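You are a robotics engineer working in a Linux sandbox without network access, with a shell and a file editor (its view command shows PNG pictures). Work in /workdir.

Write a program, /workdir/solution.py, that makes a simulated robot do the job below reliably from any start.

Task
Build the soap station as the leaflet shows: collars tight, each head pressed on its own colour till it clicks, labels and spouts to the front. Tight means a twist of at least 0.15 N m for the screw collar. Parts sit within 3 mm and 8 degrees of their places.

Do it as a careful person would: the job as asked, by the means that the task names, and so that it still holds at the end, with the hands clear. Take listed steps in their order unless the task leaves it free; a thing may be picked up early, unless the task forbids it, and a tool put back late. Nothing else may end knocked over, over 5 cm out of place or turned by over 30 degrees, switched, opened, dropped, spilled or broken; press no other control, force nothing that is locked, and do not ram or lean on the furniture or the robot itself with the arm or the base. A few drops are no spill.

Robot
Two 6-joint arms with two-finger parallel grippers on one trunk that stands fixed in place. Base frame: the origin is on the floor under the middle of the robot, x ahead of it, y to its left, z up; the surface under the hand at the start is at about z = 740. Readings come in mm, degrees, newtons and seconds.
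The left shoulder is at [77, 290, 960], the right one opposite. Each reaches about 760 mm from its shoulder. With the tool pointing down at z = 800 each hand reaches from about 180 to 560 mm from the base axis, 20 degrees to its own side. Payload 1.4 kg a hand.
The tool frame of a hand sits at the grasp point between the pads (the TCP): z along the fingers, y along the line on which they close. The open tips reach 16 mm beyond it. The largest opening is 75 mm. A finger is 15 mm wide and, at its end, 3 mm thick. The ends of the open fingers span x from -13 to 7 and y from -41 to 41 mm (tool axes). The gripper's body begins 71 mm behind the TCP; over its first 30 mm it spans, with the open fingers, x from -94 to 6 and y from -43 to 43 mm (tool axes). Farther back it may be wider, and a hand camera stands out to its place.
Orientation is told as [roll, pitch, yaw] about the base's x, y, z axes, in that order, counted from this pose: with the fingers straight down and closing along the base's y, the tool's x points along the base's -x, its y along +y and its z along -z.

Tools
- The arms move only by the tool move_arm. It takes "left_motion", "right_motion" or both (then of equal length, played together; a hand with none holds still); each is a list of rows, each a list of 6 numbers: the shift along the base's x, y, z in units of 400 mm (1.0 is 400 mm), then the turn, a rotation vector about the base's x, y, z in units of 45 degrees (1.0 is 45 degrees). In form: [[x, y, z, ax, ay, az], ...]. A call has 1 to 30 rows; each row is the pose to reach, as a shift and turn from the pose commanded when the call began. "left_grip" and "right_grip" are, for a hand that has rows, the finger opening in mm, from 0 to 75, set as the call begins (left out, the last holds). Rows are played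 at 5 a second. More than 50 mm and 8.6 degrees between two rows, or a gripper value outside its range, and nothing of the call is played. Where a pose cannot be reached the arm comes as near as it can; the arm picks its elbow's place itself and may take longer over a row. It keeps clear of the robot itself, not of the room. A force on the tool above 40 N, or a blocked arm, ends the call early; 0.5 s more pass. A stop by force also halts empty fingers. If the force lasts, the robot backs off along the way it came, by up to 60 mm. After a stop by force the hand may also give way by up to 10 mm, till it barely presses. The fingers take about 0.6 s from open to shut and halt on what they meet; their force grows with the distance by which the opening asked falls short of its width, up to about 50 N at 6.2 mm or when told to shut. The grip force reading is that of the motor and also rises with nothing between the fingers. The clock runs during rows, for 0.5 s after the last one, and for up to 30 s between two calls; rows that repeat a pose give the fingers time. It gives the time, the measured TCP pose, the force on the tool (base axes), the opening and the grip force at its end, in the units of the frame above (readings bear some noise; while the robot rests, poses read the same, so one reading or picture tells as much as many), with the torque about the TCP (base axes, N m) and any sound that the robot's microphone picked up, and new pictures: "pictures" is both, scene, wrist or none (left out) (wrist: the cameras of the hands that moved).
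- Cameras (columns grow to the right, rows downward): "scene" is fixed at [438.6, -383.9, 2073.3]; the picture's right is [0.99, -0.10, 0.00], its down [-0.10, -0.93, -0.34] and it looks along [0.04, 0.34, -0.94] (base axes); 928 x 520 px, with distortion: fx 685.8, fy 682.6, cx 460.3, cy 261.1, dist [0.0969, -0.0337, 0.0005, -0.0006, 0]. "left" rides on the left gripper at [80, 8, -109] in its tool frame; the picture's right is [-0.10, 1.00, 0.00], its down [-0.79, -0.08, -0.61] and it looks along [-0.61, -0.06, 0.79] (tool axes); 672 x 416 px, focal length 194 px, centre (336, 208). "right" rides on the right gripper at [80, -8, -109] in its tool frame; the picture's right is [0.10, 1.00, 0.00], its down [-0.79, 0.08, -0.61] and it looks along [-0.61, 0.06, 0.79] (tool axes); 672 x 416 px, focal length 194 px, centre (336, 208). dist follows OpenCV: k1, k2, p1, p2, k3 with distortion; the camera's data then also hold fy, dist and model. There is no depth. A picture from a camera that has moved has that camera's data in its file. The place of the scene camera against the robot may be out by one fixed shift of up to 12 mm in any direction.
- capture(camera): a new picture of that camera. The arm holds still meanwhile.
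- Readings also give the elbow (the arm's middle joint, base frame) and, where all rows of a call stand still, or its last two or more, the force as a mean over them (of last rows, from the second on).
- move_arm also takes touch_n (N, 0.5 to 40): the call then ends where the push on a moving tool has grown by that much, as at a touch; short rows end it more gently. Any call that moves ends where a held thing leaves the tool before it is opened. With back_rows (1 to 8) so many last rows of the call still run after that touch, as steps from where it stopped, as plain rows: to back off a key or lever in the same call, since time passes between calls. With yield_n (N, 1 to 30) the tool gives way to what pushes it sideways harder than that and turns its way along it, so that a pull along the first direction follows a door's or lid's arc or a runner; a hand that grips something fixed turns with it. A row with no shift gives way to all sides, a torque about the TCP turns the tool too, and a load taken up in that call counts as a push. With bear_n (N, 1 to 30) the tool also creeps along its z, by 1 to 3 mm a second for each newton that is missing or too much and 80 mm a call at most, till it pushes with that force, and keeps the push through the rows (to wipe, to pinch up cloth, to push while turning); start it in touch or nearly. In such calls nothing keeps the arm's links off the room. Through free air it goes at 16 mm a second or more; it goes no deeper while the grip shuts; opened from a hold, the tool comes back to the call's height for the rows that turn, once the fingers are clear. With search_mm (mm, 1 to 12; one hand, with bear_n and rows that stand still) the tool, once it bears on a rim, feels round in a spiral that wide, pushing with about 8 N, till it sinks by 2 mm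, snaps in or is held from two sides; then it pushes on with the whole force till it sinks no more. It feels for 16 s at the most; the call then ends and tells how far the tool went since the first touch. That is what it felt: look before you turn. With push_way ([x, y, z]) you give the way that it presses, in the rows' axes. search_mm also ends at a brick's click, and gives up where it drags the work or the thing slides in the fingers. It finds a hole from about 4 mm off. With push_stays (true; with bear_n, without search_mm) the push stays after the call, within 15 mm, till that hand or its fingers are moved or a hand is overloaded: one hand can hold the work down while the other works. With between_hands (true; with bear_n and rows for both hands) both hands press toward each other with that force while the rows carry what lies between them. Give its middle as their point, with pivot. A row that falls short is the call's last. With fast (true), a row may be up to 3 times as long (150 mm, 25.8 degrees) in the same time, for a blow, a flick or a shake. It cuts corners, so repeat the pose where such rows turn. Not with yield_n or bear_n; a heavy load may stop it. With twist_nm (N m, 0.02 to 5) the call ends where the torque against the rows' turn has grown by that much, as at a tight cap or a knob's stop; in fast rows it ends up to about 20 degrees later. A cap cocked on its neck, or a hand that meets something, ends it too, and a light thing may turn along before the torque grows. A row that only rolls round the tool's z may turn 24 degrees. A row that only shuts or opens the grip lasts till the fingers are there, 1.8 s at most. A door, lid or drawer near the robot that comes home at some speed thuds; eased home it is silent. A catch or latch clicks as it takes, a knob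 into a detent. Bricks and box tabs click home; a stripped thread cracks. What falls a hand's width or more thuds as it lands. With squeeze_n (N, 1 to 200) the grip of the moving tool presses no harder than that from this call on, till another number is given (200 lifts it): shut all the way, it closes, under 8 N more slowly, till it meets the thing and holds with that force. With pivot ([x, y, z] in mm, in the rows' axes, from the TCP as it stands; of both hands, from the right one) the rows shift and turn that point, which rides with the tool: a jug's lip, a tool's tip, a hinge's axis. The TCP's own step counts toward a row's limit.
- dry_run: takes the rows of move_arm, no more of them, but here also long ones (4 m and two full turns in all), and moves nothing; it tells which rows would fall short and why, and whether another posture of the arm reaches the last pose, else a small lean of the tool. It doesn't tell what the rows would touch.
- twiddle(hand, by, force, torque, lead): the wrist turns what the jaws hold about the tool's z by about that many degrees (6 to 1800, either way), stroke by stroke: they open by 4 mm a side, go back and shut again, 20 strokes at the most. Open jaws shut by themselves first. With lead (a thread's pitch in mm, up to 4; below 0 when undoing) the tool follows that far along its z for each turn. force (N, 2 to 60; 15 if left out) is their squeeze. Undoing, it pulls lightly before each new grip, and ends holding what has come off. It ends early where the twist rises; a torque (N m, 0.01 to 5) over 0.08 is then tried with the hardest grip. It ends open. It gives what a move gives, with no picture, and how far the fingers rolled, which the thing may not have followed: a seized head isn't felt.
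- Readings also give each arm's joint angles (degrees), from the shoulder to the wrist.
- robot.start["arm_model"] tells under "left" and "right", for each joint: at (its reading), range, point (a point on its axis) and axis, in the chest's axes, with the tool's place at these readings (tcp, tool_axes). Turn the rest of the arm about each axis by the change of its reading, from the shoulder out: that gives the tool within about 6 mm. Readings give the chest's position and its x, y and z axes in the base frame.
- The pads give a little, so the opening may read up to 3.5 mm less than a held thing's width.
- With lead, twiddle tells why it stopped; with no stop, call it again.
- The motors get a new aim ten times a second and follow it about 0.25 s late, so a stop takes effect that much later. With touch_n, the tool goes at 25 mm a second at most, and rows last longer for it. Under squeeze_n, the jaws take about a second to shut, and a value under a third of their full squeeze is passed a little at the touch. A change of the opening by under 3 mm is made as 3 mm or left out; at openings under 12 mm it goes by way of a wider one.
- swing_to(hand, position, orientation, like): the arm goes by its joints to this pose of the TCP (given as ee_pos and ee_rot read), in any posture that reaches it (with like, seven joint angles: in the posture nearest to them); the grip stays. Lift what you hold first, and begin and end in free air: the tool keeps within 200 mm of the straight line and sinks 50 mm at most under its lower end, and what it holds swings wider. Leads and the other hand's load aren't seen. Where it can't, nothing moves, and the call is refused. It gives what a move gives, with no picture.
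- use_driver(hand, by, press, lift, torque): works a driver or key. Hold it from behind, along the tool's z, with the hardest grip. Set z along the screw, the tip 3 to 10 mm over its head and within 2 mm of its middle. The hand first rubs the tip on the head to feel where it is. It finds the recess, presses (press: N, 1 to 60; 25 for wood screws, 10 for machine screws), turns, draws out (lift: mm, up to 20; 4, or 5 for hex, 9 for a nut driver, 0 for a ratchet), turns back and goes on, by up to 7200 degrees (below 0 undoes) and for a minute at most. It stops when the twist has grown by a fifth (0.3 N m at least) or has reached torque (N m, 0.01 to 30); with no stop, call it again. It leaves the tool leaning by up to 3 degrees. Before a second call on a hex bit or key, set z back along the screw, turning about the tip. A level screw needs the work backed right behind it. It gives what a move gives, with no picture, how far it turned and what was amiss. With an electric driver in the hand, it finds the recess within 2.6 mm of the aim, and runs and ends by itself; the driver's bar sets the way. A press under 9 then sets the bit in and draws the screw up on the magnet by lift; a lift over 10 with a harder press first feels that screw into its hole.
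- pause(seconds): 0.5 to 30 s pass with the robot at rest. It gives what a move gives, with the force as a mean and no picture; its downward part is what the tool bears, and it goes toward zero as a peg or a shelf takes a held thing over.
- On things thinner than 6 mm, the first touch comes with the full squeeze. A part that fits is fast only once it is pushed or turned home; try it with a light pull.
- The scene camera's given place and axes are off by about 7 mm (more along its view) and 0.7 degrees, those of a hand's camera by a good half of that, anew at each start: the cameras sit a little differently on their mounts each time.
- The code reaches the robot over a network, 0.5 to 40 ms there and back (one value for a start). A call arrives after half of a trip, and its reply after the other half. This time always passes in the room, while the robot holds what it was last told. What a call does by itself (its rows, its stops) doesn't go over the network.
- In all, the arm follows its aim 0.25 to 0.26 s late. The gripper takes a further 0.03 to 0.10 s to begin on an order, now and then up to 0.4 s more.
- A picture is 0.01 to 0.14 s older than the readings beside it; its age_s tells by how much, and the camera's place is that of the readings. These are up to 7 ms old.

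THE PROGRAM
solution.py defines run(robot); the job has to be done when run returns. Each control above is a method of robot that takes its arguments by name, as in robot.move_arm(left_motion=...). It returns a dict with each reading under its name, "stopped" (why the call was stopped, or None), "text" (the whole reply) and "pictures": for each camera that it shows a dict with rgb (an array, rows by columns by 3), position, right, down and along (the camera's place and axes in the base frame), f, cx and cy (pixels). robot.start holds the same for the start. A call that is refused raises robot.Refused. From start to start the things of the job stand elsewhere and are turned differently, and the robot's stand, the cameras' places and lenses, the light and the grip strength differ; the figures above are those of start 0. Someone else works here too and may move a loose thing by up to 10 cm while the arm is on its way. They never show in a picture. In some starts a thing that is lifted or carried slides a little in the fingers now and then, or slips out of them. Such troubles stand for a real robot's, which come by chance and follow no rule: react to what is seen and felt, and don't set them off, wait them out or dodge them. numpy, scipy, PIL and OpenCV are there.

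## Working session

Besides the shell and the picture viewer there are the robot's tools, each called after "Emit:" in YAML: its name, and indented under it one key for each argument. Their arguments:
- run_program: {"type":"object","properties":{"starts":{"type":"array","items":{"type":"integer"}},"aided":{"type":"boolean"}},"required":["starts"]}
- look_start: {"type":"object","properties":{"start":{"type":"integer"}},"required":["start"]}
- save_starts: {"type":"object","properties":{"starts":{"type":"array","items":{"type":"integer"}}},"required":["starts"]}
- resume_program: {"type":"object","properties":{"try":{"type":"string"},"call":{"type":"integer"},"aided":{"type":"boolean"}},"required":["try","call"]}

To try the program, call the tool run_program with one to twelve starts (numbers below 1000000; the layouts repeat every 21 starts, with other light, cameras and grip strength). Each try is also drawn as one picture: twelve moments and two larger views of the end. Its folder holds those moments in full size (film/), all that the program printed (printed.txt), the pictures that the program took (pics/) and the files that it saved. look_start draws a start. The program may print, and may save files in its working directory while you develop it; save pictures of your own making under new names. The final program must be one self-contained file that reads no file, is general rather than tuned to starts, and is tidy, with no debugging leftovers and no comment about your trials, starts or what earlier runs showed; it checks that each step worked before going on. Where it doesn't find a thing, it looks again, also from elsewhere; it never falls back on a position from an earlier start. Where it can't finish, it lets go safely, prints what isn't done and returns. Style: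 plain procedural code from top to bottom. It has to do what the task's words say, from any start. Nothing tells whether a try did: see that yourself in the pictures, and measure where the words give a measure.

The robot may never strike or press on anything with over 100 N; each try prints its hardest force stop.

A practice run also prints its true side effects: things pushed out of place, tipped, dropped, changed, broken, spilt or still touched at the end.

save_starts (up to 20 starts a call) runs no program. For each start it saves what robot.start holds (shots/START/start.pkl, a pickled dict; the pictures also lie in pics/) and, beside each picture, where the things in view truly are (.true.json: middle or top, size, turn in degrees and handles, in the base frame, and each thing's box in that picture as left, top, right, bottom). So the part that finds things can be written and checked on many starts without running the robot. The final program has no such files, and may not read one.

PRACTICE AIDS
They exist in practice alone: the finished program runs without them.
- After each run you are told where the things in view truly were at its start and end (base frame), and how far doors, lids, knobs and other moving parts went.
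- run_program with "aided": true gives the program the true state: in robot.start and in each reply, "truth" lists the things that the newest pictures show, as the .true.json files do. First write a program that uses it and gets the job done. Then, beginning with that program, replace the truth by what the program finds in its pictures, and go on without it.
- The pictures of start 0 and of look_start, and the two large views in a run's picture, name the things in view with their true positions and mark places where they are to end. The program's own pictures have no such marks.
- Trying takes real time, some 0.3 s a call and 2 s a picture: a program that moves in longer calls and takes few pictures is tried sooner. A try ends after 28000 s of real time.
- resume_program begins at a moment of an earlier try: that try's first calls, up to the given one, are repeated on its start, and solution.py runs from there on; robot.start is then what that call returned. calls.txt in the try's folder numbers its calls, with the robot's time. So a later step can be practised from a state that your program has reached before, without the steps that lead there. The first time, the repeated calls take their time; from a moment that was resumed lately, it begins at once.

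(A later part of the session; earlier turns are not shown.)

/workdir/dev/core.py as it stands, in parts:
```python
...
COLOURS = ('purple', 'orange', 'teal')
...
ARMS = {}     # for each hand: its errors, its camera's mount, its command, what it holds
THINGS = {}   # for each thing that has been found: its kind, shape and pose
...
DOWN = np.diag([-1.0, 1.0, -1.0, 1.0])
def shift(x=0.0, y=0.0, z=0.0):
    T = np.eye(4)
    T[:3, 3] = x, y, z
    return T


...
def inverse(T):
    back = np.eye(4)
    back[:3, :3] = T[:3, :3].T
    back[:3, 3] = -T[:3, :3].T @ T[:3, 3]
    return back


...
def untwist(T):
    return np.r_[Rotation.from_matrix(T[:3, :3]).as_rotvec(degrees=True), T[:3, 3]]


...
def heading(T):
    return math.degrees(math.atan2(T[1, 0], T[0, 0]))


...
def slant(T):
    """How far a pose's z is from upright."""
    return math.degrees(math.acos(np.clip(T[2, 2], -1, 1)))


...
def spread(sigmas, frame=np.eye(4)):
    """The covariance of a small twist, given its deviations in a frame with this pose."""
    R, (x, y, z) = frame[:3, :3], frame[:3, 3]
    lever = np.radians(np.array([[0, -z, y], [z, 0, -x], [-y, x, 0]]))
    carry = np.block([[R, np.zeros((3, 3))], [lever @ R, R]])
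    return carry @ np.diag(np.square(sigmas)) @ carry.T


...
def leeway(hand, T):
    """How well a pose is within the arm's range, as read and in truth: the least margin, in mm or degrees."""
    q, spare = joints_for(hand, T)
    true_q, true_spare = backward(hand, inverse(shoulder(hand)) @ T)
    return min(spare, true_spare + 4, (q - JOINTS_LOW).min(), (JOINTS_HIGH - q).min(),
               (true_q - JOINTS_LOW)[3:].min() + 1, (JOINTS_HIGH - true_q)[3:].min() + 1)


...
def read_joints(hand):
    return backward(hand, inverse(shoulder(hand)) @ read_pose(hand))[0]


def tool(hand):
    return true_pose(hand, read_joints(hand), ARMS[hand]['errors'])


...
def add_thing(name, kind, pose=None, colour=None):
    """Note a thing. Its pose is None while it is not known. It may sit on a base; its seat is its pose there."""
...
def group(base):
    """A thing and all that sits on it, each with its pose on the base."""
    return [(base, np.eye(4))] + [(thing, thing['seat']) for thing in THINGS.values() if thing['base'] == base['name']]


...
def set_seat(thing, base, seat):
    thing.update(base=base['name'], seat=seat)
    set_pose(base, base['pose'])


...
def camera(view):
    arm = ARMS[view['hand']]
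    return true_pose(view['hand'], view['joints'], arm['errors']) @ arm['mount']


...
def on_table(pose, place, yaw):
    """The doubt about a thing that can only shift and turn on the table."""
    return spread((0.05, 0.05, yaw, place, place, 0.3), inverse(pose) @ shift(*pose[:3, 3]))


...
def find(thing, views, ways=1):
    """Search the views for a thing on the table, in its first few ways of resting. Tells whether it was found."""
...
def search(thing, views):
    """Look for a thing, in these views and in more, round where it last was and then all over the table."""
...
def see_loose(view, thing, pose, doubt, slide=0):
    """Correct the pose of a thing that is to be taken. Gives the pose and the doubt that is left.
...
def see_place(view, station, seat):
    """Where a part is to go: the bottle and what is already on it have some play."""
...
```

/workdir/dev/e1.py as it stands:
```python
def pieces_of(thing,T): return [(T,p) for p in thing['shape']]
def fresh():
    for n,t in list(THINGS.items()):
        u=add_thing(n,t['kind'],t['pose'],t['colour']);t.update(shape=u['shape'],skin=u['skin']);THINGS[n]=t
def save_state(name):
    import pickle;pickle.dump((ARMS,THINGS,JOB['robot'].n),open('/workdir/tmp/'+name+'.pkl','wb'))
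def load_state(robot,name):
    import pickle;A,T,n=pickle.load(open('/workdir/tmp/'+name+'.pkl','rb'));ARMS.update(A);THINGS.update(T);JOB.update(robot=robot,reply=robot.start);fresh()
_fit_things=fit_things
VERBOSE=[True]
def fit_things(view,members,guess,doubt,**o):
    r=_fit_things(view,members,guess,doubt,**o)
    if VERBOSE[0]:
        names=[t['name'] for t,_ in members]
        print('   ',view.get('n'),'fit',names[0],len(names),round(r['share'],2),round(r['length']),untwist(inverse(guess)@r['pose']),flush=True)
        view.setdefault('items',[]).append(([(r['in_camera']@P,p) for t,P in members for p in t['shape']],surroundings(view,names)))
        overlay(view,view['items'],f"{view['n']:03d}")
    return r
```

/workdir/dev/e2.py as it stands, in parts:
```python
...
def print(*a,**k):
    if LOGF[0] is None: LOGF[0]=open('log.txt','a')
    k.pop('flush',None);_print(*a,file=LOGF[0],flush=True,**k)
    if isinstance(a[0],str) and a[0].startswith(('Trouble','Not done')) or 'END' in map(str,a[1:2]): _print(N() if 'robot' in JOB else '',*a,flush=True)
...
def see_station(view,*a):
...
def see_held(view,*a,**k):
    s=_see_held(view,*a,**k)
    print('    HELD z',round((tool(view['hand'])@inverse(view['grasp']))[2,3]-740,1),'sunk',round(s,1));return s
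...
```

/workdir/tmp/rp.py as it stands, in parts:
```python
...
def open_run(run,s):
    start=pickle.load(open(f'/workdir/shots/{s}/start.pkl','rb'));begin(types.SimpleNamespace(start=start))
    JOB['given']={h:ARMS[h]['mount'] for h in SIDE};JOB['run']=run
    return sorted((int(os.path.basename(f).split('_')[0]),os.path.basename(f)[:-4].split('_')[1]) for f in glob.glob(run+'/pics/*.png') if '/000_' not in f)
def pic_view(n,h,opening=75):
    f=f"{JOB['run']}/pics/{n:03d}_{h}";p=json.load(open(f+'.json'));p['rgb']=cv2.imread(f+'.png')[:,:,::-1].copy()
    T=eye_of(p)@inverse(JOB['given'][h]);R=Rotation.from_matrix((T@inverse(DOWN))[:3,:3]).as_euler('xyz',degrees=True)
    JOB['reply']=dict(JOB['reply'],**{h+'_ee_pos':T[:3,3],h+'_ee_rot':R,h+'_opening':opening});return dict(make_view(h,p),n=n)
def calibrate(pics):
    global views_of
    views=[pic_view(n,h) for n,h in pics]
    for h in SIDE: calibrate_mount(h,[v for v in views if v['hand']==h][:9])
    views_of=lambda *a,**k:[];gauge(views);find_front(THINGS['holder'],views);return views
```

View /workdir/tmp/a.png

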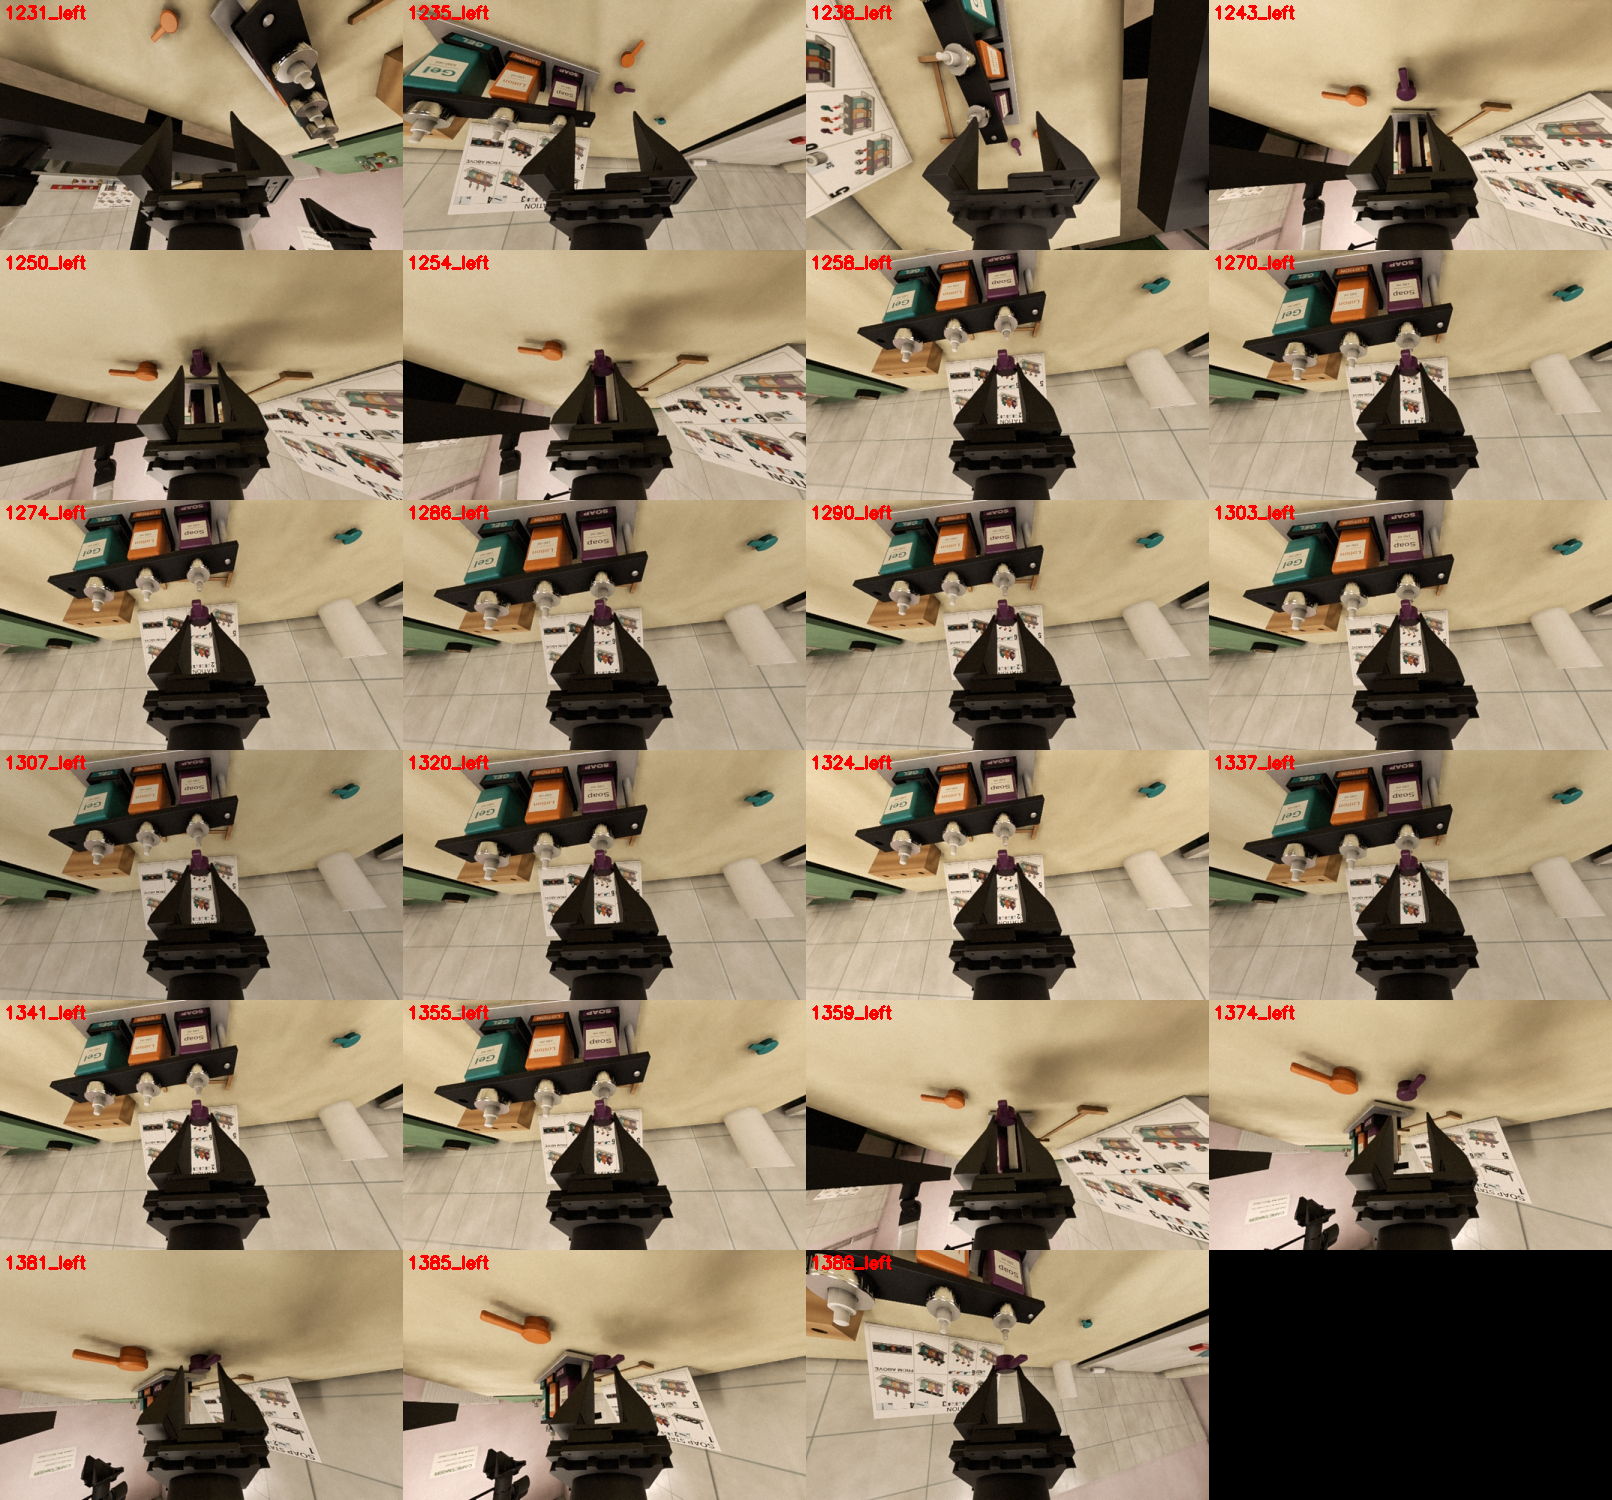

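```bash
cd /workdir && cat src/40_find.py; sed -n 1,58p src/20_shapes.py | grep -n "FLOOR\|NECK\|BAR_" ; sed -n 176,201p src/20_shapes.py
```

```text
# ---------------------------------------------------------------- finding things

# For each paint: the least and the most of brightness, of redness and of yellowness.
TINTS = dict(table=((0.62, -0.08, -0.05), (2, 0.08, 0.17)), black=((0, -0.15, -0.25), (0.33, 0.15, 0.2)),
             purple=((0, 0.17, -1), (2, 2, 0.12)), orange=((0, 0.35, 0.52), (2, 2, 3)), teal=((0, -2, -2), (2, -0.18, -0.04)),
             wood=((0.28, 0.12, 0.2), (2, 0.35, 0.5)), label=((0.5, -0.13, -0.2), (2, 0.13, 0.12)),
             paper=((0.5, -0.1, -0.3), (2, 0.1, -0.045)), white=((0.6, -0.1, -0.3), (2, 0.1, -0.045)),
             bore=((0, -0.15, -0.25), (0.42, 0.22, 0.4)))
CELL = 4.0
PLAN = np.stack(np.meshgrid(np.arange(120, 920, CELL), np.arange(-700, 701, CELL), indexing='ij'), -1)
SYMMETRY = dict(holder=180, bottle=90, bar=180, block=180, collar=1)

# How each kind may rest above the table, the usual way first. The bar lies on its rest, the table or the bottles.
RESTS = dict(bar=[shift(z=12), shift(), shift(z=FLOOR + NECK_TOP - 5)],
             bottle=[shift(), shift(-45, 0, 24) @ turn('y', 90)],
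             insert=[shift(z=12) @ turn('y', 84.5)],
             collar=[shift(), shift(z=18) @ turn('y', 180), shift(-9, 0, 16.5) @ turn('y', 90)],
             head=[shift(), shift(z=17.7) @ turn('y', 180)]
             + [shift(-9 * s, 0, 13.3) @ turn('y', 90 * s) @ turn('z', 15 * s) for s in (1, -1)])


def painted(view, paint):
    """Which pixels may show this paint. Chrome is whatever does not look like the table."""
    if paint in ('chrome', 'mirror'):
        return 1 - painted(view, 'table')
    tones = view['tones']
    return cv2.inRange(np.dstack([tones[..., 0], tones[..., 1:] / (tones[..., :1] + 0.1)]), *TINTS[paint]) / np.float32(255)


def uncovered(view):
    """Which pixels show neither the hand nor a known thing."""
    mask = np.ones(view['tones'].shape[:2], np.uint8)
    for T, piece in surroundings(view):
        corners = moved(T, piece['corners'])
        if corners[:, 2].max() > 15:
            corners[:, 2] = np.maximum(corners[:, 2], 5)
            cv2.fillConvexPoly(mask, cv2.convexHull(project(view, corners).round().astype(np.int32)), 0)
    return cv2.erode(mask, np.ones((5, 5))).astype(np.float32)


def evidence(views, plan, slices):
    """For each (paint, height), a map over the plan with the share of the views that show the paint there."""
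    sums = np.zeros((len(slices), *plan.shape[:2], 2), np.float32)
    for view in views:
        free, from_room = uncovered(view), inverse(camera(view))
        layers = {paint: np.dstack([painted(view, paint) * free, free]) for paint in {paint for paint, _ in slices}}
        level = (plan @ from_room[:3, :2].T + from_room[:3, 3]).astype(np.float32)
        for total, (paint, z) in zip(sums, slices):
            points = level + np.float32((TABLE + z) * from_room[:3, 2])
            pixels = points[..., :2] / np.maximum(points[..., 2:], 1) * np.float32(view['f']) + np.float32(view['centre'])
            weight = np.minimum(1, (1.3 * view['f']) ** 2 / np.einsum('ijk,ijk->ij', points, points)) * (points[..., 2] > 15)
            total += cv2.remap(layers[paint], pixels, None, cv2.INTER_LINEAR) * weight[..., None]
    return sums[..., 0] / (sums[..., 1] + 0.15)


def stencils(thing, rest):
    """Level cuts through a resting thing, as (paint, height): weights that add up to 1 on it and -1 round it."""
    half = int(np.linalg.norm(moved(rest, corners_of(thing['shape']))[:, :2], axis=1).max() / CELL) + 6
    x, y = np.mgrid[-half:half + 1, -half:half + 1] * CELL
    cuts = {}
    for member, seat in (item for item in group(thing) if item[0] is thing or item[0]['kind'] == 'bottle'):
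        paint = member['colour'] or ('black' if member['kind'] == 'holder' else member['shape'][0]['paint'])
        pieces = [piece for piece in member['shape'] if piece['paint'] == paint]
        heights = moved(rest @ seat, corners_of(pieces))[:, 2]
        for z in heights.min() + np.ptp(heights) * np.array((0.15, 0.5, 0.83)):
            points = moved(inverse(rest @ seat), np.dstack([x, y, np.full(x.shape, z)]))
            inside = np.any([(points @ p['planes'][:, :3].T + p['planes'][:, 3]).max(-1) < 1 for p in pieces], axis=0)
            away = ndimage.distance_transform_edt(~inside) * CELL
            cuts[paint, z] = inside, (away > 5) & (away < 17)
    if thing['kind'] == 'collar' and slant(rest) < 45:
        bore, ring = np.hypot(x, y) < 5, np.abs(np.hypot(x, y) - 12) < 3
        cuts = {(paint, z): cuts[paint, z], ('bore', 18): (bore, ring), ('label', 18): (ring, bore)}
    if thing['kind'] == 'collar' and slant(rest) > 135:
        cuts = {(paint, z): cuts[paint, z], ('bore', 18): (np.abs(np.hypot(x, y) - 10) < 2.5, cuts[paint, z][1])}
    if thing['kind'] == 'leaflet':
        front, ends = (np.abs(x) < 210) & (np.abs(y + 20) < 16), (np.abs(np.abs(x) - 225) < 10) & (np.abs(y) < 16)
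        cuts = {(paint, 2): (inside, front | ends), ('table', 2): (front | ends, inside)}
    return {key: np.float32(on / on.sum() - off / off.sum()) for key, (on, off) in cuts.items() if on.any()}


def candidates(thing, views, rest, count, centre=(450, 0), reach=900):
    """The best few (score, pose) for a thing that rests in this way within reach of a point; 1 is the top score."""
    cuts = stencils(thing, rest)
    near = np.abs(PLAN - centre) < reach + thing['size']
    plan = PLAN[near[:, 0, 0]][:, near[0, :, 1]]
    maps = evidence(views, plan, list(cuts))
    allowed = (np.linalg.norm(plan - centre, axis=2) < reach) & (np.hypot(plan[..., 0] - 60, np.abs(plan[..., 1]) - 300) < 850)
    period = SYMMETRY.get(thing['kind'], 360) if abs(rest[2, 2]) > 0.7 and len(cuts) <= 3 else 360
    found = []
    for yaw in range(0, period, 4 if thing['size'] > 130 else 10):
        score = 1
        for chart, cut in zip(maps, cuts.values()):
            turned = cv2.warpAffine(cut, cv2.getRotationMatrix2D((len(cut) // 2,) * 2, yaw, 1), cut.shape)
            score = score * np.maximum(cv2.filter2D(chart, -1, turned), 0.02) ** (1 / len(cuts))
        peaks = np.argwhere((score == cv2.dilate(score, np.ones((5, 5)))) & allowed & (score > 0.05))
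        found += [(float(score[i, j]), plan[i, j], yaw) for i, j in peaks]
    best, gap = [], min(30, 0.6 * thing['size'])
    for score, place, yaw in sorted(found, key=lambda item: -item[0]):
        if len(best) < count and all(math.dist(place, p) > gap or abs(wrapped(yaw - a, period)) > 25 for _, p, a in best):
            best.append((score, place, yaw))
    return [(score, shift(*place, TABLE) @ turn('z', yaw) @ rest) for score, place, yaw in best]


def clearest(views, thing, pose, count):
    """The views that show most of a thing's outline at this pose."""
    def length(view):
        T = inverse(camera(view)) @ pose
        if not in_picture(view, T[:3, 3], -40):
            return 0
        return outline(view, [(T, piece) for piece in thing['shape']], hand_pieces(view))['weights'].sum()
    return [view for seen, view in sorted(zip(map(length, views), views), key=lambda item: -item[0])[:count] if seen > 8]


def refined(views, thing, pose, doubt):
    """Fit a thing that rests on the table to several views. Gives its pose and the share of its outline found."""
    found, length = 0.0, 1e-6
    for number, view in enumerate(views + views[:1]):
        result = fit_things(view, group(thing), pose, doubt, slide=0 if number else 9, sway=(0.2, 1))
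        pose, doubt = result['pose'], result['doubt'] + on_table(pose, 0.5, 0.5)
        found, length = found + result['share'] * result['length'], length + result['length']
    return pose, found / length


def on_table(pose, place, yaw):
    """The doubt about a thing that can only shift and turn on the table."""
    return spread((0.05, 0.05, yaw, place, place, 0.3), inverse(pose) @ shift(*pose[:3, 3]))


def turned_like(pose, other):
    """A pose, or the same turned round, whichever is more like another."""
    return pose @ turn('z', 180 * round((heading(other) - heading(pose)) / 180))


def matches(thing, views, rest):
    """(merit, pose) for the places where the views show a thing that rests in this way.

    A long thing that has fallen over may lean on something, its place along itself is unsure, and the leaflet's edge mimics it.
    """
    kind, fallen, perched = thing['kind'], slant(rest) > 45 and thing['size'] > 60, rest[2, 3] > BAR_SEAT
    count, last = 8 if kind in ('collar', 'insert') else 3, thing['last']
    guesses = candidates(thing, views, rest, count)
    if last is not None:
        guesses = ([guess for guess in guesses if math.dist(guess[1][:2, 3], last[:2, 3]) > 200]
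                   + candidates(thing, views, rest, count, last[:2, 3], 200))
    if last is not None and kind in ('holder', 'block'):   # it may have been shifted, but not turned round
        guesses = [(score, turned_like(guess, last)) for score, guess in guesses + [(0.1, last)]]
    if fallen:
        guesses = [(score, raised(guess, up) @ shift(z=along)) for score, guess in guesses
                   if clearance(moved(guess, [thing['skin'].mean(0)]), set(THINGS) - {'leaflet'}) > 20
                   for along, up in itertools.product((0, -12, 12, -24, 24), (0, 9))]
    for score, guess in guesses:
        doubt = on_table(guess, 6, 12) + spread((8, 4, 0, 0, 0, 8)) * perched + spread((0, 6, 3, 5, 0, 0)) * fallen
        pose, share = refined(clearest(views, thing, guess, 3), thing, guess, doubt)
        nearness = 1 if last is None else 600 / (600 + math.dist(pose[:2, 3], last[:2, 3]))
        if share > 0.28 if kind == 'holder' else share > 0.35 and score > 0.2:
            yield score * share * nearness, pose if perched or fallen else upright(pose @ inverse(rest), TABLE) @ rest


def find(thing, views, ways=1):
    """Search the views for a thing on the table, in its first few ways of resting. Tells whether it was found."""
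    set_pose(thing, None)
    found = [match for rest in RESTS.get(thing['kind'], [shift()])[:ways] for match in matches(thing, views, rest)]
    if found:
        set_pose(thing, max(found, key=lambda match: match[0])[1])
        if thing['kind'] == 'bottle':
            thing['votes'] = 0
        if thing['kind'] == 'bar' and abs(thing['pose'][2, 3] - TABLE - 12) < 1:
            add_thing('rest', 'rest', upright(thing['pose'], TABLE))
    return bool(found)


def looks_bare(view, thing):
    """Whether a view shows mostly table where a thing should be. The holder mirrors the table, so its bottles stand for it."""
    if thing['kind'] == 'holder':
        bottles = [other for other, _ in group(thing) if other['kind'] == 'bottle']
        return not bottles or any(looks_bare(view, bottle) for bottle in bottles)
    T = inverse(camera(view)) @ thing['pose']
    points = moved(T, thing['skin'])
    pixels = project(view, points[in_picture(view, points)])
    hit = cast(rays(view, pixels), [(T, piece) for piece in thing['shape']] + surroundings(view, [thing['name']]))[1]
    own = (hit >= 0) & (hit < len(thing['shape']))
    return own.any() and sample(painted(view, 'table'), pixels[None, own]).mean() > 0.4


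def is_gone(view, thing):
    """Whether a view shows that a thing is no longer where it was."""
    result = fit_things(view, group(thing), thing['pose'], on_table(thing['pose'], 4, 4), slide=9, sway=(0.3, 1.5))
    return result['length'] > 40 and result['share'] < 0.25 and looks_bare(view, thing)


def ends_amiss(view, pose):
    """Over how many mm the bar begins or ends elsewhere than at this pose; a shift along itself hardly shows at its edges."""
    places = np.array([(x, y, 11) for x in range(-174, 175, 4) for y in (-16, 16)])
    points = moved(inverse(camera(view)) @ pose, places)
    pixels = project(view, points)
    free = in_picture(view, points) & (cast(rays(view, pixels), surroundings(view, ['bar', 'rest']))[1] < 0)
    table, black = (sample(painted(view, paint), pixels[None])[0] for paint in ('table', 'black'))
    return 2 * np.where(np.abs(places[:, 0]) < 135, table, black)[free].sum()


def tally(view, thing, T, paints):
    """How many pixels would show these paints on a thing's front, for a pose in the camera's axes, and how many do."""
    corners = corners_of(piece for piece in thing['shape'] if piece['paint'] in paints)
    sight = inverse(T)[:3, 3] - corners.mean(0)
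    pixels = project(view, moved(T, corners)[in_picture(view, moved(T, corners), -60)])
    counts = np.zeros(2)
    if len(pixels) and -sight[1] > 0.3 * np.linalg.norm(sight):
        low, high = np.clip([pixels.min(0), pixels.max(0) + 1], 0, view['tones'].shape[1::-1]).astype(int)
        step = max(1, round(math.sqrt(np.prod(high - low) / 900)))
        rows, columns = np.mgrid[low[1]:high[1]:step, low[0]:high[0]:step].reshape(2, -1)
        own = [(T, piece) for piece in thing['shape']]
        hit = cast(rays(view, np.c_[columns, rows]), own + surroundings(view, [thing['name']]))[1]
        for number, piece in enumerate(thing['shape']):
            if piece['paint'] in paints:
                shown = painted(view, piece['paint'])[rows, columns][hit == number]
                counts += step ** 2 * np.array([len(shown), shown.sum()])
    return counts


def front_votes(thing, view):
    """For each turn that leaves a bottle's or the holder's outline as it is: how much a view speaks for it."""
    paints, par = (COLOURS, 0.15) if thing['kind'] == 'holder' else (['label'], 0.2)
    result = fit_thing(view, thing, on_table(thing['pose'], 1, 1), slide=15, sway=(0.5, 3))
    due, seen = np.transpose([tally(view, thing, result['in_camera'] @ turn('z', yaw), paints)
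                              for yaw in range(0, 360, SYMMETRY[thing['kind']])])
    return (seen / par - due) / (due + 150) * (result['share'] > 0.3)


def find_front(thing, views):
    """Turn a bottle's or the holder's pose so that its label or name plates are most likely in front."""
    votes = thing['votes'] + sum(front_votes(thing, view) for view in views)
    set_pose(thing, thing['pose'] @ turn('z', votes.argmax() * SYMMETRY[thing['kind']]))
    thing['votes'] = np.roll(votes, -votes.argmax())


def front_in_doubt(thing):
    return thing['kind'] in ('holder', 'bottle') and thing['votes'][0] < thing['votes'][1:].max() + 0.5
3:FLOOR = 12.0          # the holder's floor above the table
5:NECK_TOP = 118.0      # above a bottle's foot
6:BAR_HOLE = 14.3
7:BAR_SEAT = 102.0      # the posts' shoulders above the table
55:    shape = [box((-136.5, 136.5), (-42.8, 42.8), (FLOOR - 0.3, FLOOR), 'steel')]
56:    wall = [(25.2, FLOOR), (29.5, FLOOR), (29.5, FLOOR + 24.1), (25.2, FLOOR + 21.6)]

def add_thing(name, kind, pose=None, colour=None):
    """Note a thing. Its pose is None while it is not known. It may sit on a base; its seat is its pose there."""
    shapes = dict(holder=holder_shape, bottle=bottle_shape, bar=bar_shape, rest=rest_shape, block=block_shape,
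                  insert=insert_shape, collar=collar_shape, head=head_shape, leaflet=leaflet_shape, stand=stand_shape)
    shape = shapes[kind](colour) if colour else shapes[kind]()
    size = np.linalg.norm(corners_of(shape), axis=1).max()
    THINGS[name] = dict(name=name, kind=kind, colour=colour, shape=shape, size=size, pose=pose, last=pose,
                        skin=skin(shape, 9), hand=None, base=None, seat=None, seen=False, votes=0, tried=[])
    return THINGS[name]


def group(base):
    """A thing and all that sits on it, each with its pose on the base."""
    return [(base, np.eye(4))] + [(thing, thing['seat']) for thing in THINGS.values() if thing['base'] == base['name']]


def set_pose(base, pose):
    for thing, seat in group(base):
        thing['pose'] = None if pose is None else pose @ seat
        thing['last'] = thing['last'] if pose is None else thing['pose']


def set_seat(thing, base, seat):
    thing.update(base=base['name'], seat=seat)
    set_pose(base, base['pose'])
```

```bash
cd /workdir && cat tmp/r253.py; cat dev/log.py; cat dev/off.py; ls dev; grep -n "clicked\|snap" src/*.py
```

```text
exec(open('/workdir/tmp/rp.py').read())
pics=open_run('runs/055_start253',253);calibrate([p for p in pics if p[0]<80]);H=THINGS['holder'];print(H['pose'][:3,3],heading(H['pose']))
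for c,x in zip(COLOURS,(-75,0,75)): set_seat(add_thing(c+' bottle','bottle',None,c),H,shift(x,0,12))
bar=add_thing('bar','bar',H['pose']@shift(z=108));bar['hand']='left';arm=ARMS['left']
pic_view(302,'left',41.6);arm.update(held='bar',grasp=inverse(bar['pose'])@tool('left'));print('grasp',arm['grasp'][:3,3])
for n in (271,274,278,283):
    g=arm['grasp'];see_held(pic_view(n,'left',41.6),4 if n==271 else 1);print(n,untwist(g@inverse(arm['grasp'])))
v=pic_view(302,'left',41.6);g=arm['grasp'];VERBOSE[0]=True;os.makedirs('tmp/w',exist_ok=True);os.chdir('tmp/w');overlay=lambda *a:None
see_held(v,seated=True);print(untwist(g@inverse(arm['grasp'])));os.chdir('/workdir')
montage([drawn(v,[(pieces_of(bar,inverse(G@arm['mount'])),surroundings(v,['bar']))],(200,0,480,280),2.5) for G in (g,arm['grasp'])],2,'tmp/a.png')
import os,pickle,time,numpy as np,cv2
class Log:
    "dev wrapper: records each call and reply in calls.pkl"
    def __init__(s,robot):
        s.r=robot;s.start=robot.start;s.Refused=robot.Refused;os.makedirs('im',exist_ok=True);s.f=open('calls.pkl','wb');s.n=0
        s.dump('start',{},robot.start)
    def dump(s,name,kw,rep):
        rep=dict(rep)
        for c,p in rep.get('pictures',{}).items(): cv2.imwrite(f'im/{s.n:03d}_{c}.png',p['rgb'][:,:,::-1],[cv2.IMWRITE_PNG_COMPRESSION,1])
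        rep['pictures']={c:{k:v for k,v in p.items() if k!='rgb'} for c,p in rep.get('pictures',{}).items()}
        pickle.dump((s.n,name,kw,rep),s.f);s.f.flush()
    def __getattr__(s,name):
        def f(**kw):
            rep=getattr(s.r,name)(**kw);s.n+=1;s.dump(name,kw,rep);return rep
        return f
def load(run,rgb=True):
    out=[]
    with open(run+'/calls.pkl','rb') as f:
        while True:
            try: c=pickle.load(f)
            except EOFError: break
            if rgb:
                for cam,p in c[3]['pictures'].items():
                    im=cv2.imread(f'{run}/im/{c[0]:03d}_{cam}.png')
                    if im is not None: p['rgb']=im[:,:,::-1].copy()
            out.append(c)
    return out
"offline helpers"
import sys,pickle,types;sys.path.insert(0,'/workdir/dev');sys.path.insert(0,'/workdir/tmp')
exec(open('/workdir/dev/core.py').read());exec(open('/workdir/dev/aid.py').read());exec(open('/workdir/dev/e1.py').read())
from log import load
from m import montage
def view_at(C,n,h):
    k=max(i for i in range(n+1) if h+'_ee_pos' in C[i][3]);JOB['reply']=C[k][3];return dict(make_view(h,C[n][3]['pictures'][h]),n=n)
def drawn(view,items,box=(120,0,560,300),sc=2,gamma=.7):
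    x0,y0,x1,y1=box
    im=cv2.resize(np.ascontiguousarray((255*(view['rgb'][y0:y1,x0:x1,::-1]/255)**gamma).astype(np.uint8)),None,fx=sc,fy=sc,interpolation=cv2.INTER_CUBIC)
    for k,(own,others) in enumerate(items):
        for u in outline(view,own,others)['pixels']: cv2.circle(im,tuple(np.round(((u-[x0,y0]+.5)*sc-.5)*16).astype(int)),14,[(0,255,0),(255,255,0),(0,0,255)][k%3],-1,cv2.LINE_AA,4)
    return im
__pycache__
aid.py
bundle.py
cal0.py
core.py
e1.py
e2.py
ex.py
geo0.py
kin.py
log.py
m.py
off.py
vis.py
x.py
x1.py
x2.py
x3.py
x_body.py
z.py
src/70_job.py:268:    thing.update(hand=None, seen=False, fast=thing['kind'] not in LOOSE, clicked=False, turned=0, tried=[])
src/70_job.py:318:    if thing['clicked'] or thing['turned']:
src/70_job.py:400:            if 'snap' in str(JOB['reply'].get('heard')):
src/70_job.py:427:    thing['clicked'] = thing['clicked'] or push_down(hand, T)
src/70_job.py:430:    if not thing['clicked']:
```

```bash
cd /workdir && cat > tmp/r272.py <<'EOF'
exec(open('/workdir/tmp/rp.py').read())
pics=open_run('runs/065_start272',272);calibrate([p for p in pics if p[0]<70]);H=THINGS['holder'];print(H['pose'][:3,3],heading(H['pose']))
for c,x in zip(COLOURS,(-75,0,75)):
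    set_seat(add_thing(c+' bottle','bottle',None,c),H,shift(x,0,12));set_seat(add_thing(c+' insert','insert'),H,shift(x,0,130));set_seat(add_thing(c+' collar','collar'),H,shift(x,0,118))
set_seat(add_thing('bar','bar'),H,shift(z=102))
head=add_thing('teal head','head',None,'teal');arm=ARMS['left']
v=pic_view(1015,'left',43);print(find(head,[v]),head['pose'][:3,3],heading(head['pose']))
pose,doubt=see_loose(v,head,head['pose'],on_table(head['pose'],4,3)+spread((0.3,0.3,0.3,1,1,1),inverse(head['pose'])@camera(v))+spread((0,0,0,0,0,2)),slide=12)
v=pic_view(1022,'left',43);pose,doubt=see_loose(v,head,pose,doubt);print(pose[:3,3])
g=inverse(pose)@tool('left');print('grasp',g[:3,3],slant(g@DOWN))
head['hand']='left';arm.update(held='teal head',grasp=g)
seat=shift(75,0,152)
for n in (1026,1030,1044,1048):
    v=pic_view(n,'left',26);g=arm['grasp'];see_held(v,seated=n==1044);print(n,'grasp change',untwist(g@inverse(arm['grasp'])))
    if n==1030: st,db=see_station(v);goal=see_place(v,st,seat)
    if n>=1030:
        hp=tool('left')@inverse(arm['grasp']);print('  vs goal',untwist(inverse(goal)@hp))
        if n<1048: s2,_=see_station(v);g2=see_place(v,s2,seat);print('  vs fresh',untwist(inverse(g2)@hp),'leeway',leeway('left',tool('left')), read_joints('left'))
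EOF
python tmp/r272.py; cat dev/e1.py | head -60; cat dev/e2.py | head -40
```

```text
[459.2 -60.9 740. ] -97.22435896502866
True [568.2 330.7 740. ] -17.49890794154616
[568.7 331.  738.5]
grasp [-1.6 -5.1 22.1] 39.29524211634141
1026 grasp change [ 0.7 -0.3  0.4  0.4  0.1  0.5]
1030 grasp change [ 0.1 -0.1 -0.1  0.1  0.1 -0.1]
  vs goal [ 0.2 -0.   0.6 -2.3  4.9 40.9]
  vs fresh [ 0.2 -0.   0.6 -2.3  4.9 40.9] leeway 14.481858396897678 [ 51.6  51.3  40.4  51.7 106.8  26.3]
1044 grasp change [-0.2 -0.  -0.2  0.2  0.  -0.2]
  vs goal [ 0.3 -0.1  0.2  0.9  2.   4.9]
  vs fresh [-0.   0.3  0.4  0.7  1.2  4.7] leeway 30.184600604395712 [ 52.2  49.2  52.6  41.4 107.1  26.5]
1048 grasp change [-0.  -0.1 -0.3  0.1 -0.   0. ]
  vs goal [-1.7  1.   0.1 -6.6 -0.8 34.5]
def pieces_of(thing,T): return [(T,p) for p in thing['shape']]
def fresh():
    for n,t in list(THINGS.items()):
        u=add_thing(n,t['kind'],t['pose'],t['colour']);t.update(shape=u['shape'],skin=u['skin']);THINGS[n]=t
def save_state(name):
    import pickle;pickle.dump((ARMS,THINGS,JOB['robot'].n),open('/workdir/tmp/'+name+'.pkl','wb'))
def load_state(robot,name):
    import pickle;A,T,n=pickle.load(open('/workdir/tmp/'+name+'.pkl','rb'));ARMS.update(A);THINGS.update(T);JOB.update(robot=robot,reply=robot.start);fresh()
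_fit_things=fit_things
VERBOSE=[True]
def fit_things(view,members,guess,doubt,**o):
    r=_fit_things(view,members,guess,doubt,**o)
    if VERBOSE[0]:
        names=[t['name'] for t,_ in members]
        print('   ',view.get('n'),'fit',names[0],len(names),round(r['share'],2),round(r['length']),untwist(inverse(guess)@r['pose']),flush=True)
        view.setdefault('items',[]).append(([(r['in_camera']@P,p) for t,P in members for p in t['shape']],surroundings(view,names)))
        overlay(view,view['items'],f"{view['n']:03d}")
    return r
# development wrappers: logging, snapshots, resuming
import pickle,json,glob
RESUME=json.load(open('/workdir/tmp/resume.json')) if os.path.exists('/workdir/tmp/resume.json') else {}
_print=print;LOGF=[None]
def print(*a,**k):
    if LOGF[0] is None: LOGF[0]=open('log.txt','a')
    k.pop('flush',None);_print(*a,file=LOGF[0],flush=True,**k)
    if isinstance(a[0],str) and a[0].startswith(('Trouble','Not done')) or 'END' in map(str,a[1:2]): _print(N() if 'robot' in JOB else '',*a,flush=True)
def N(): return JOB['robot'].n+JOB.get('n0',0)
def truth_of(kind_name,near=None):
    ts=[t for t in JOB.get('truth',[]) if kind_name in t['name']]
    return min(ts,key=lambda t:np.linalg.norm(np.subtract(t['centre'],near))) if ts else None
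TN=dict(bottle='bottle',bar='locking bar',insert='pump insert',collar='collar',head='pump head')
_look=look
def look(hand):
    moves=[]
    for _ in range(5):
        before, JOB['reply'] = read_pose(hand), JOB['robot'].pause(seconds=0.5);moves.append(round(apart(before,read_pose(hand)),1))
        if moves[-1]<1.2: break
    if len(moves)>1: print(f'    {N()} SWING',moves)
    pic=JOB['robot'].capture(camera=hand);v=make_view(hand,pic['pictures'][hand]);v['n']=N()
    if 'truth' in pic:
        JOB['truth']=pic['truth'];h=truth_of('station holder',(0,0,0))
        if h: JOB['H']=shift(*h['centre'][:2],740)@turn('z',h['yaw'])
        th=JOB.get('part')
        if th and 'H' in JOB and not JOB.get('quiet'):
            t=truth_of(TN[th['kind']],tool(hand)[:3,3])
            if t: print(f"    {N()} TRUE {t['name']} on holder",moved(inverse(JOB['H']),t['centre'])[:2],'foot',t['foot_top_z'][0]-740,'yaw',round(wrapped(t['yaw']-heading(JOB['H']))),'tilt',t['tilt'],flush=True)
    return v
_send=send
def send(hand,commands,may_stop=False,**o):
    try: return _send(hand,commands,may_stop,**o)
    finally:
        r=JOB['reply']
        if JOB.get('loud') or r['stopped'] or r.get('heard') or 'out of reach' in r['text']:
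            T=true_pose(hand,backward(hand,inverse(shoulder(hand))@ARMS[hand]['command'])[0],ARMS[hand]['errors']);p=tool(hand)
            print(f"      {N()} z {p[2,3]-740:.1f} lag",-shortfall(hand,T)[3:]+ARMS[hand]['trim'][3:],'yaw',round(as_polar(hand,p)[3]),'F',r[hand+'_contact_force'],'Mz',r[hand+'_torque'][2],'op',r[hand+'_opening'],r['stopped'] or '',r.get('heard') or '','OOR' if 'out of reach' in r['text'] else '',flush=True)
def traced(name,loud=None,quiet=None,show=lambda *a:''):
    f=globals()[name]
    def g(*a,**k):
```

```bash
cd /workdir && sed -n 40,80p dev/e2.py; ls runs | sed 's/_.*//' | uniq | tr '\n' ' '; f=$(ls runs/045_start210/log.txt); grep -n "put " $f | tail -4; n=$(grep -n "put " $f | tail -2 | head -1| cut -d: -f1); sed -n "$n,+45p" $f | cut -c1-190
```

```text
    def g(*a,**k):
        old=JOB.get('loud'),JOB.get('quiet'),VERBOSE[0];t0=time.process_time()
        if loud is not None: JOB['loud']=loud
        if quiet is not None: JOB['quiet']=quiet;VERBOSE[0]=not quiet
        print(f'{N()} {name}',show(*a),flush=True)
        try: return f(*a,**k)
        finally: JOB['loud'],JOB['quiet'],VERBOSE[0]=old
    globals()[name]=g
def _show_take(hand,thing,grip):
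    JOB['part']=thing;return f"{hand} {thing['name']} w{grip['width']} {as_polar(hand,thing['pose']@grip['pose'])} in thing {as_polar('left',shoulder('left')@shift(300)@grip['pose'])[3:]}"
traced('take',show=_show_take);traced('survey',quiet=True);traced('look_round',quiet=True);traced('search',quiet=True,show=lambda t,v:t['name']);traced('take_stock',quiet=True)
traced('lower',loud=True);traced('wiggle',loud=True);traced('push_down',loud=True);traced('press',show=lambda t,s:t['name']);traced('tighten',loud=True);traced('line_up',loud=False,show=lambda h,s:as_polar(h,THINGS['holder']['pose']@s@ARMS[h]['grasp']));traced('check');traced('set_down');traced('let_go',loud=False)
traced('make_sure_of_front',quiet=True,show=lambda t,v:t['name']);traced('check_label',quiet=True)
_see_station=see_station
def see_station(view,*a):
    st,d=_see_station(view,*a)
    if view['held']:
        P=inverse(st)@camera(view)@inverse(view['grasp']@ARMS[view['hand']]['mount']);msg=''
        th=THINGS[view['held']];t=truth_of(TN[th['kind']],tool(view['hand'])[:3,3]) if 'H' in JOB else None
        if t:
            c=corners_of(th['shape']);e=moved(P,(c.min(0)+c.max(0))/2)-moved(inverse(JOB['H']),t['centre'])
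            a=yaw_of(inverse(st)@tool(view['hand']));msg=f"ERR {th['kind']} {moved(turn('z',-a),e)} lean {as_polar(view['hand'],tool(view['hand']))[4]:.0f}"
        print('    EST',view['held'],P[:3,3],round(heading(P),1),msg)
    return st,d
_see_held=see_held
def see_held(view,*a,**k):
    s=_see_held(view,*a,**k)
    print('    HELD z',round((tool(view['hand'])@inverse(view['grasp']))[2,3]-740,1),'sunk',round(s,1));return s
_recover=recover
def recover(*a):
    if JOB.get('saved')==N(): return _recover(*a)
    JOB['saved']=N();pickle.dump((ARMS,THINGS,{},JOB['places']),open(f'state_{N():04d}.pkl','wb'));print(N(),'state',round(JOB['reply']['time_s']),'s cpu',round(time.process_time()),flush=True)
    _recover(*a)
_run=run
def run(robot):
    robot=Log(robot)
    if RESUME and robot.start['time_s']>1:
        A,T,R,P=pickle.load(open(f"/workdir/{RESUME['try']}/state_{RESUME['call']:04d}.pkl",'rb'));ARMS.update(A);THINGS.update(T)
        for a in A.values(): a.setdefault('shut',False)
        for t in T.values():
            for k,v in dict(tried=[],seen=True,fast=True,clicked=False,turned=0,votes=np.array([9.,0,0,0])).items(): t.setdefault(k,v)
002 004 005 006 007 008 009 010 011 012 013 014 015 016 017 018 019 020 021 022 023 024 025 026 027 028 029 030 031 032 033 034 035 036 037 038 039 040 041 042 043 044 045 046 047 048 049 050 051 052 053 054 055 056 057 060 061 062 064 065 sed: -e expression #1, char 1: unknown command: ','
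```

```bash
cd /workdir && cat > tmp/hs.py <<'EOF'
import glob,re
rows=[]
for f in sorted(glob.glob('runs/0[2-6]*/log.txt')):
    L=open(f).read().split('\n');cur=None
    for i,l in enumerate(L):
        m=re.match(r'\d+ take \w+ (.*?) w',l)
        if m: cur=m.group(1)
        if cur and 'head' in cur and re.match(r'\d+ lower',l):
            prev=[x for x in L[max(0,i-12):i] if 'EST' in x]
            if not prev: continue
            blk=[]
            for x in L[i+1:i+40]:
                if re.match(r'\d+ \w+',x) and blk and any('HELD' in b for b in blk): nxt=x.split()[1];break
                blk.append(x)
            else: continue
            held=[x for x in blk if 'HELD' in x];tr=[x for x in blk if 'TRUE' in x];mv=[x for x in blk if ' lag ' in x]
            if not held or not mv: continue
            z=float(held[0].split()[2]);foot=float(re.search(r'foot (\S+)',tr[0]).group(1)) if tr else None
            rows.append((f[5:18],cur,z,foot,re.search(r'tilt (\S+)',tr[0]).group(1) if tr else None,nxt,any('snap' in x for x in blk),re.search(r'lean (\S+)',prev[-1]).group(1) if 'lean' in prev[-1] else ''))
print(len(rows))
import collections
print(collections.Counter(r[5] for r in rows), sum(r[6] for r in rows))
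print(sorted(r[3] for r in rows if r[3] and r[5]=='let_go'))
for r in rows:
    if r[5]!='let_go' or r[6]: print(r)
EOF
python tmp/hs.py
```

```text
114
Counter({'let_go': 92, 'line_up': 22}) 0
[153.0, 155.0, 155.0, 155.0, 155.0, 155.0, 155.0, 155.0, 155.0, 155.0, 156.0, 156.0, 156.0, 156.0, 156.0, 156.0, 156.0, 156.0, 156.0, 156.0, 156.0, 156.0, 156.0, 156.0, 156.0, 156.0, 156.0, 156.0, 156.0, 156.0, 156.0, 156.0, 156.0, 156.0, 156.0, 156.0, 156.0, 156.0, 156.0, 156.0, 156.0, 156.0, 156.0, 156.0, 156.0, 156.0, 156.0, 156.0, 156.0, 156.0, 156.0, 156.0, 156.0, 156.0, 156.0, 156.0, 156.0, 156.0, 156.0, 156.0, 156.0, 156.0, 156.0, 156.0, 156.0, 156.0, 156.0, 156.0, 156.0, 156.0, 156.0, 156.0, 156.0, 156.0, 156.0, 157.0, 157.0, 157.0, 157.0, 157.0, 157.0, 157.0, 157.0, 157.0, 157.0, 157.0, 157.0, 157.0, 157.0, 157.0, 157.0, 158.0]
('030_start102/', 'teal head', 162.3, 163.0, '0', 'line_up', False, '39')
('030_start102/', 'teal head', 159.8, 160.0, '0', 'line_up', False, '39')
('030_start102/', 'teal head', 162.8, 164.0, '0', 'line_up', False, '39')
('030_start102/', 'purple head', 160.7, 161.0, '0', 'line_up', False, '50')
('031_start107/', 'purple head', 159.2, 160.0, '1', 'line_up', False, '40')
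('031_start107/', 'purple head', 161.1, 162.0, '2', 'line_up', False, '40')
('031_start107/', 'orange head', 159.6, 160.0, '2', 'line_up', False, '-18')
('033_start135/', 'purple head', 157.7, 161.0, '0', 'line_up', False, '19')
('033_start146/', 'teal head', 164.0, 163.0, '0', 'line_up', False, '39')
('033_start146/', 'teal head', 163.3, 162.0, '0', 'line_up', False, '39')
('033_start146/', 'orange head', 160.8, 160.0, '0', 'line_up', False, '29')
('033_start146/', 'orange head', 163.2, 162.0, '1', 'line_up', False, '29')
('037_start147/', 'teal head', 161.4, 161.0, '0', 'line_up', False, '39')
('045_start210/', 'teal head', 160.5, 160.0, '0', 'line_up', False, '39')
('045_start210/', 'teal head', 162.0, 160.0, '4', 'line_up', False, '42')
('045_start210/', 'orange head', 162.6, 160.0, '1', 'line_up', False, '-19')
('045_start231/', 'orange head', 164.1, 164.0, '1', 'line_up', False, '-30')
('045_start234/', 'teal head', 157.6, 162.0, '0', 'line_up', False, '20')
('046_start234/', 'teal head', 158.3, 161.0, '1', 'line_up', False, '21')
('050_start250/', 'teal head', 158.8, 162.0, '3', 'line_up', False, '-32')
('050_start250/', 'teal head', 158.3, 161.0, '3', 'line_up', False, '-33')
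('050_start250/', 'teal head', 158.3, 161.0, '3', 'line_up', False, '-33')
```

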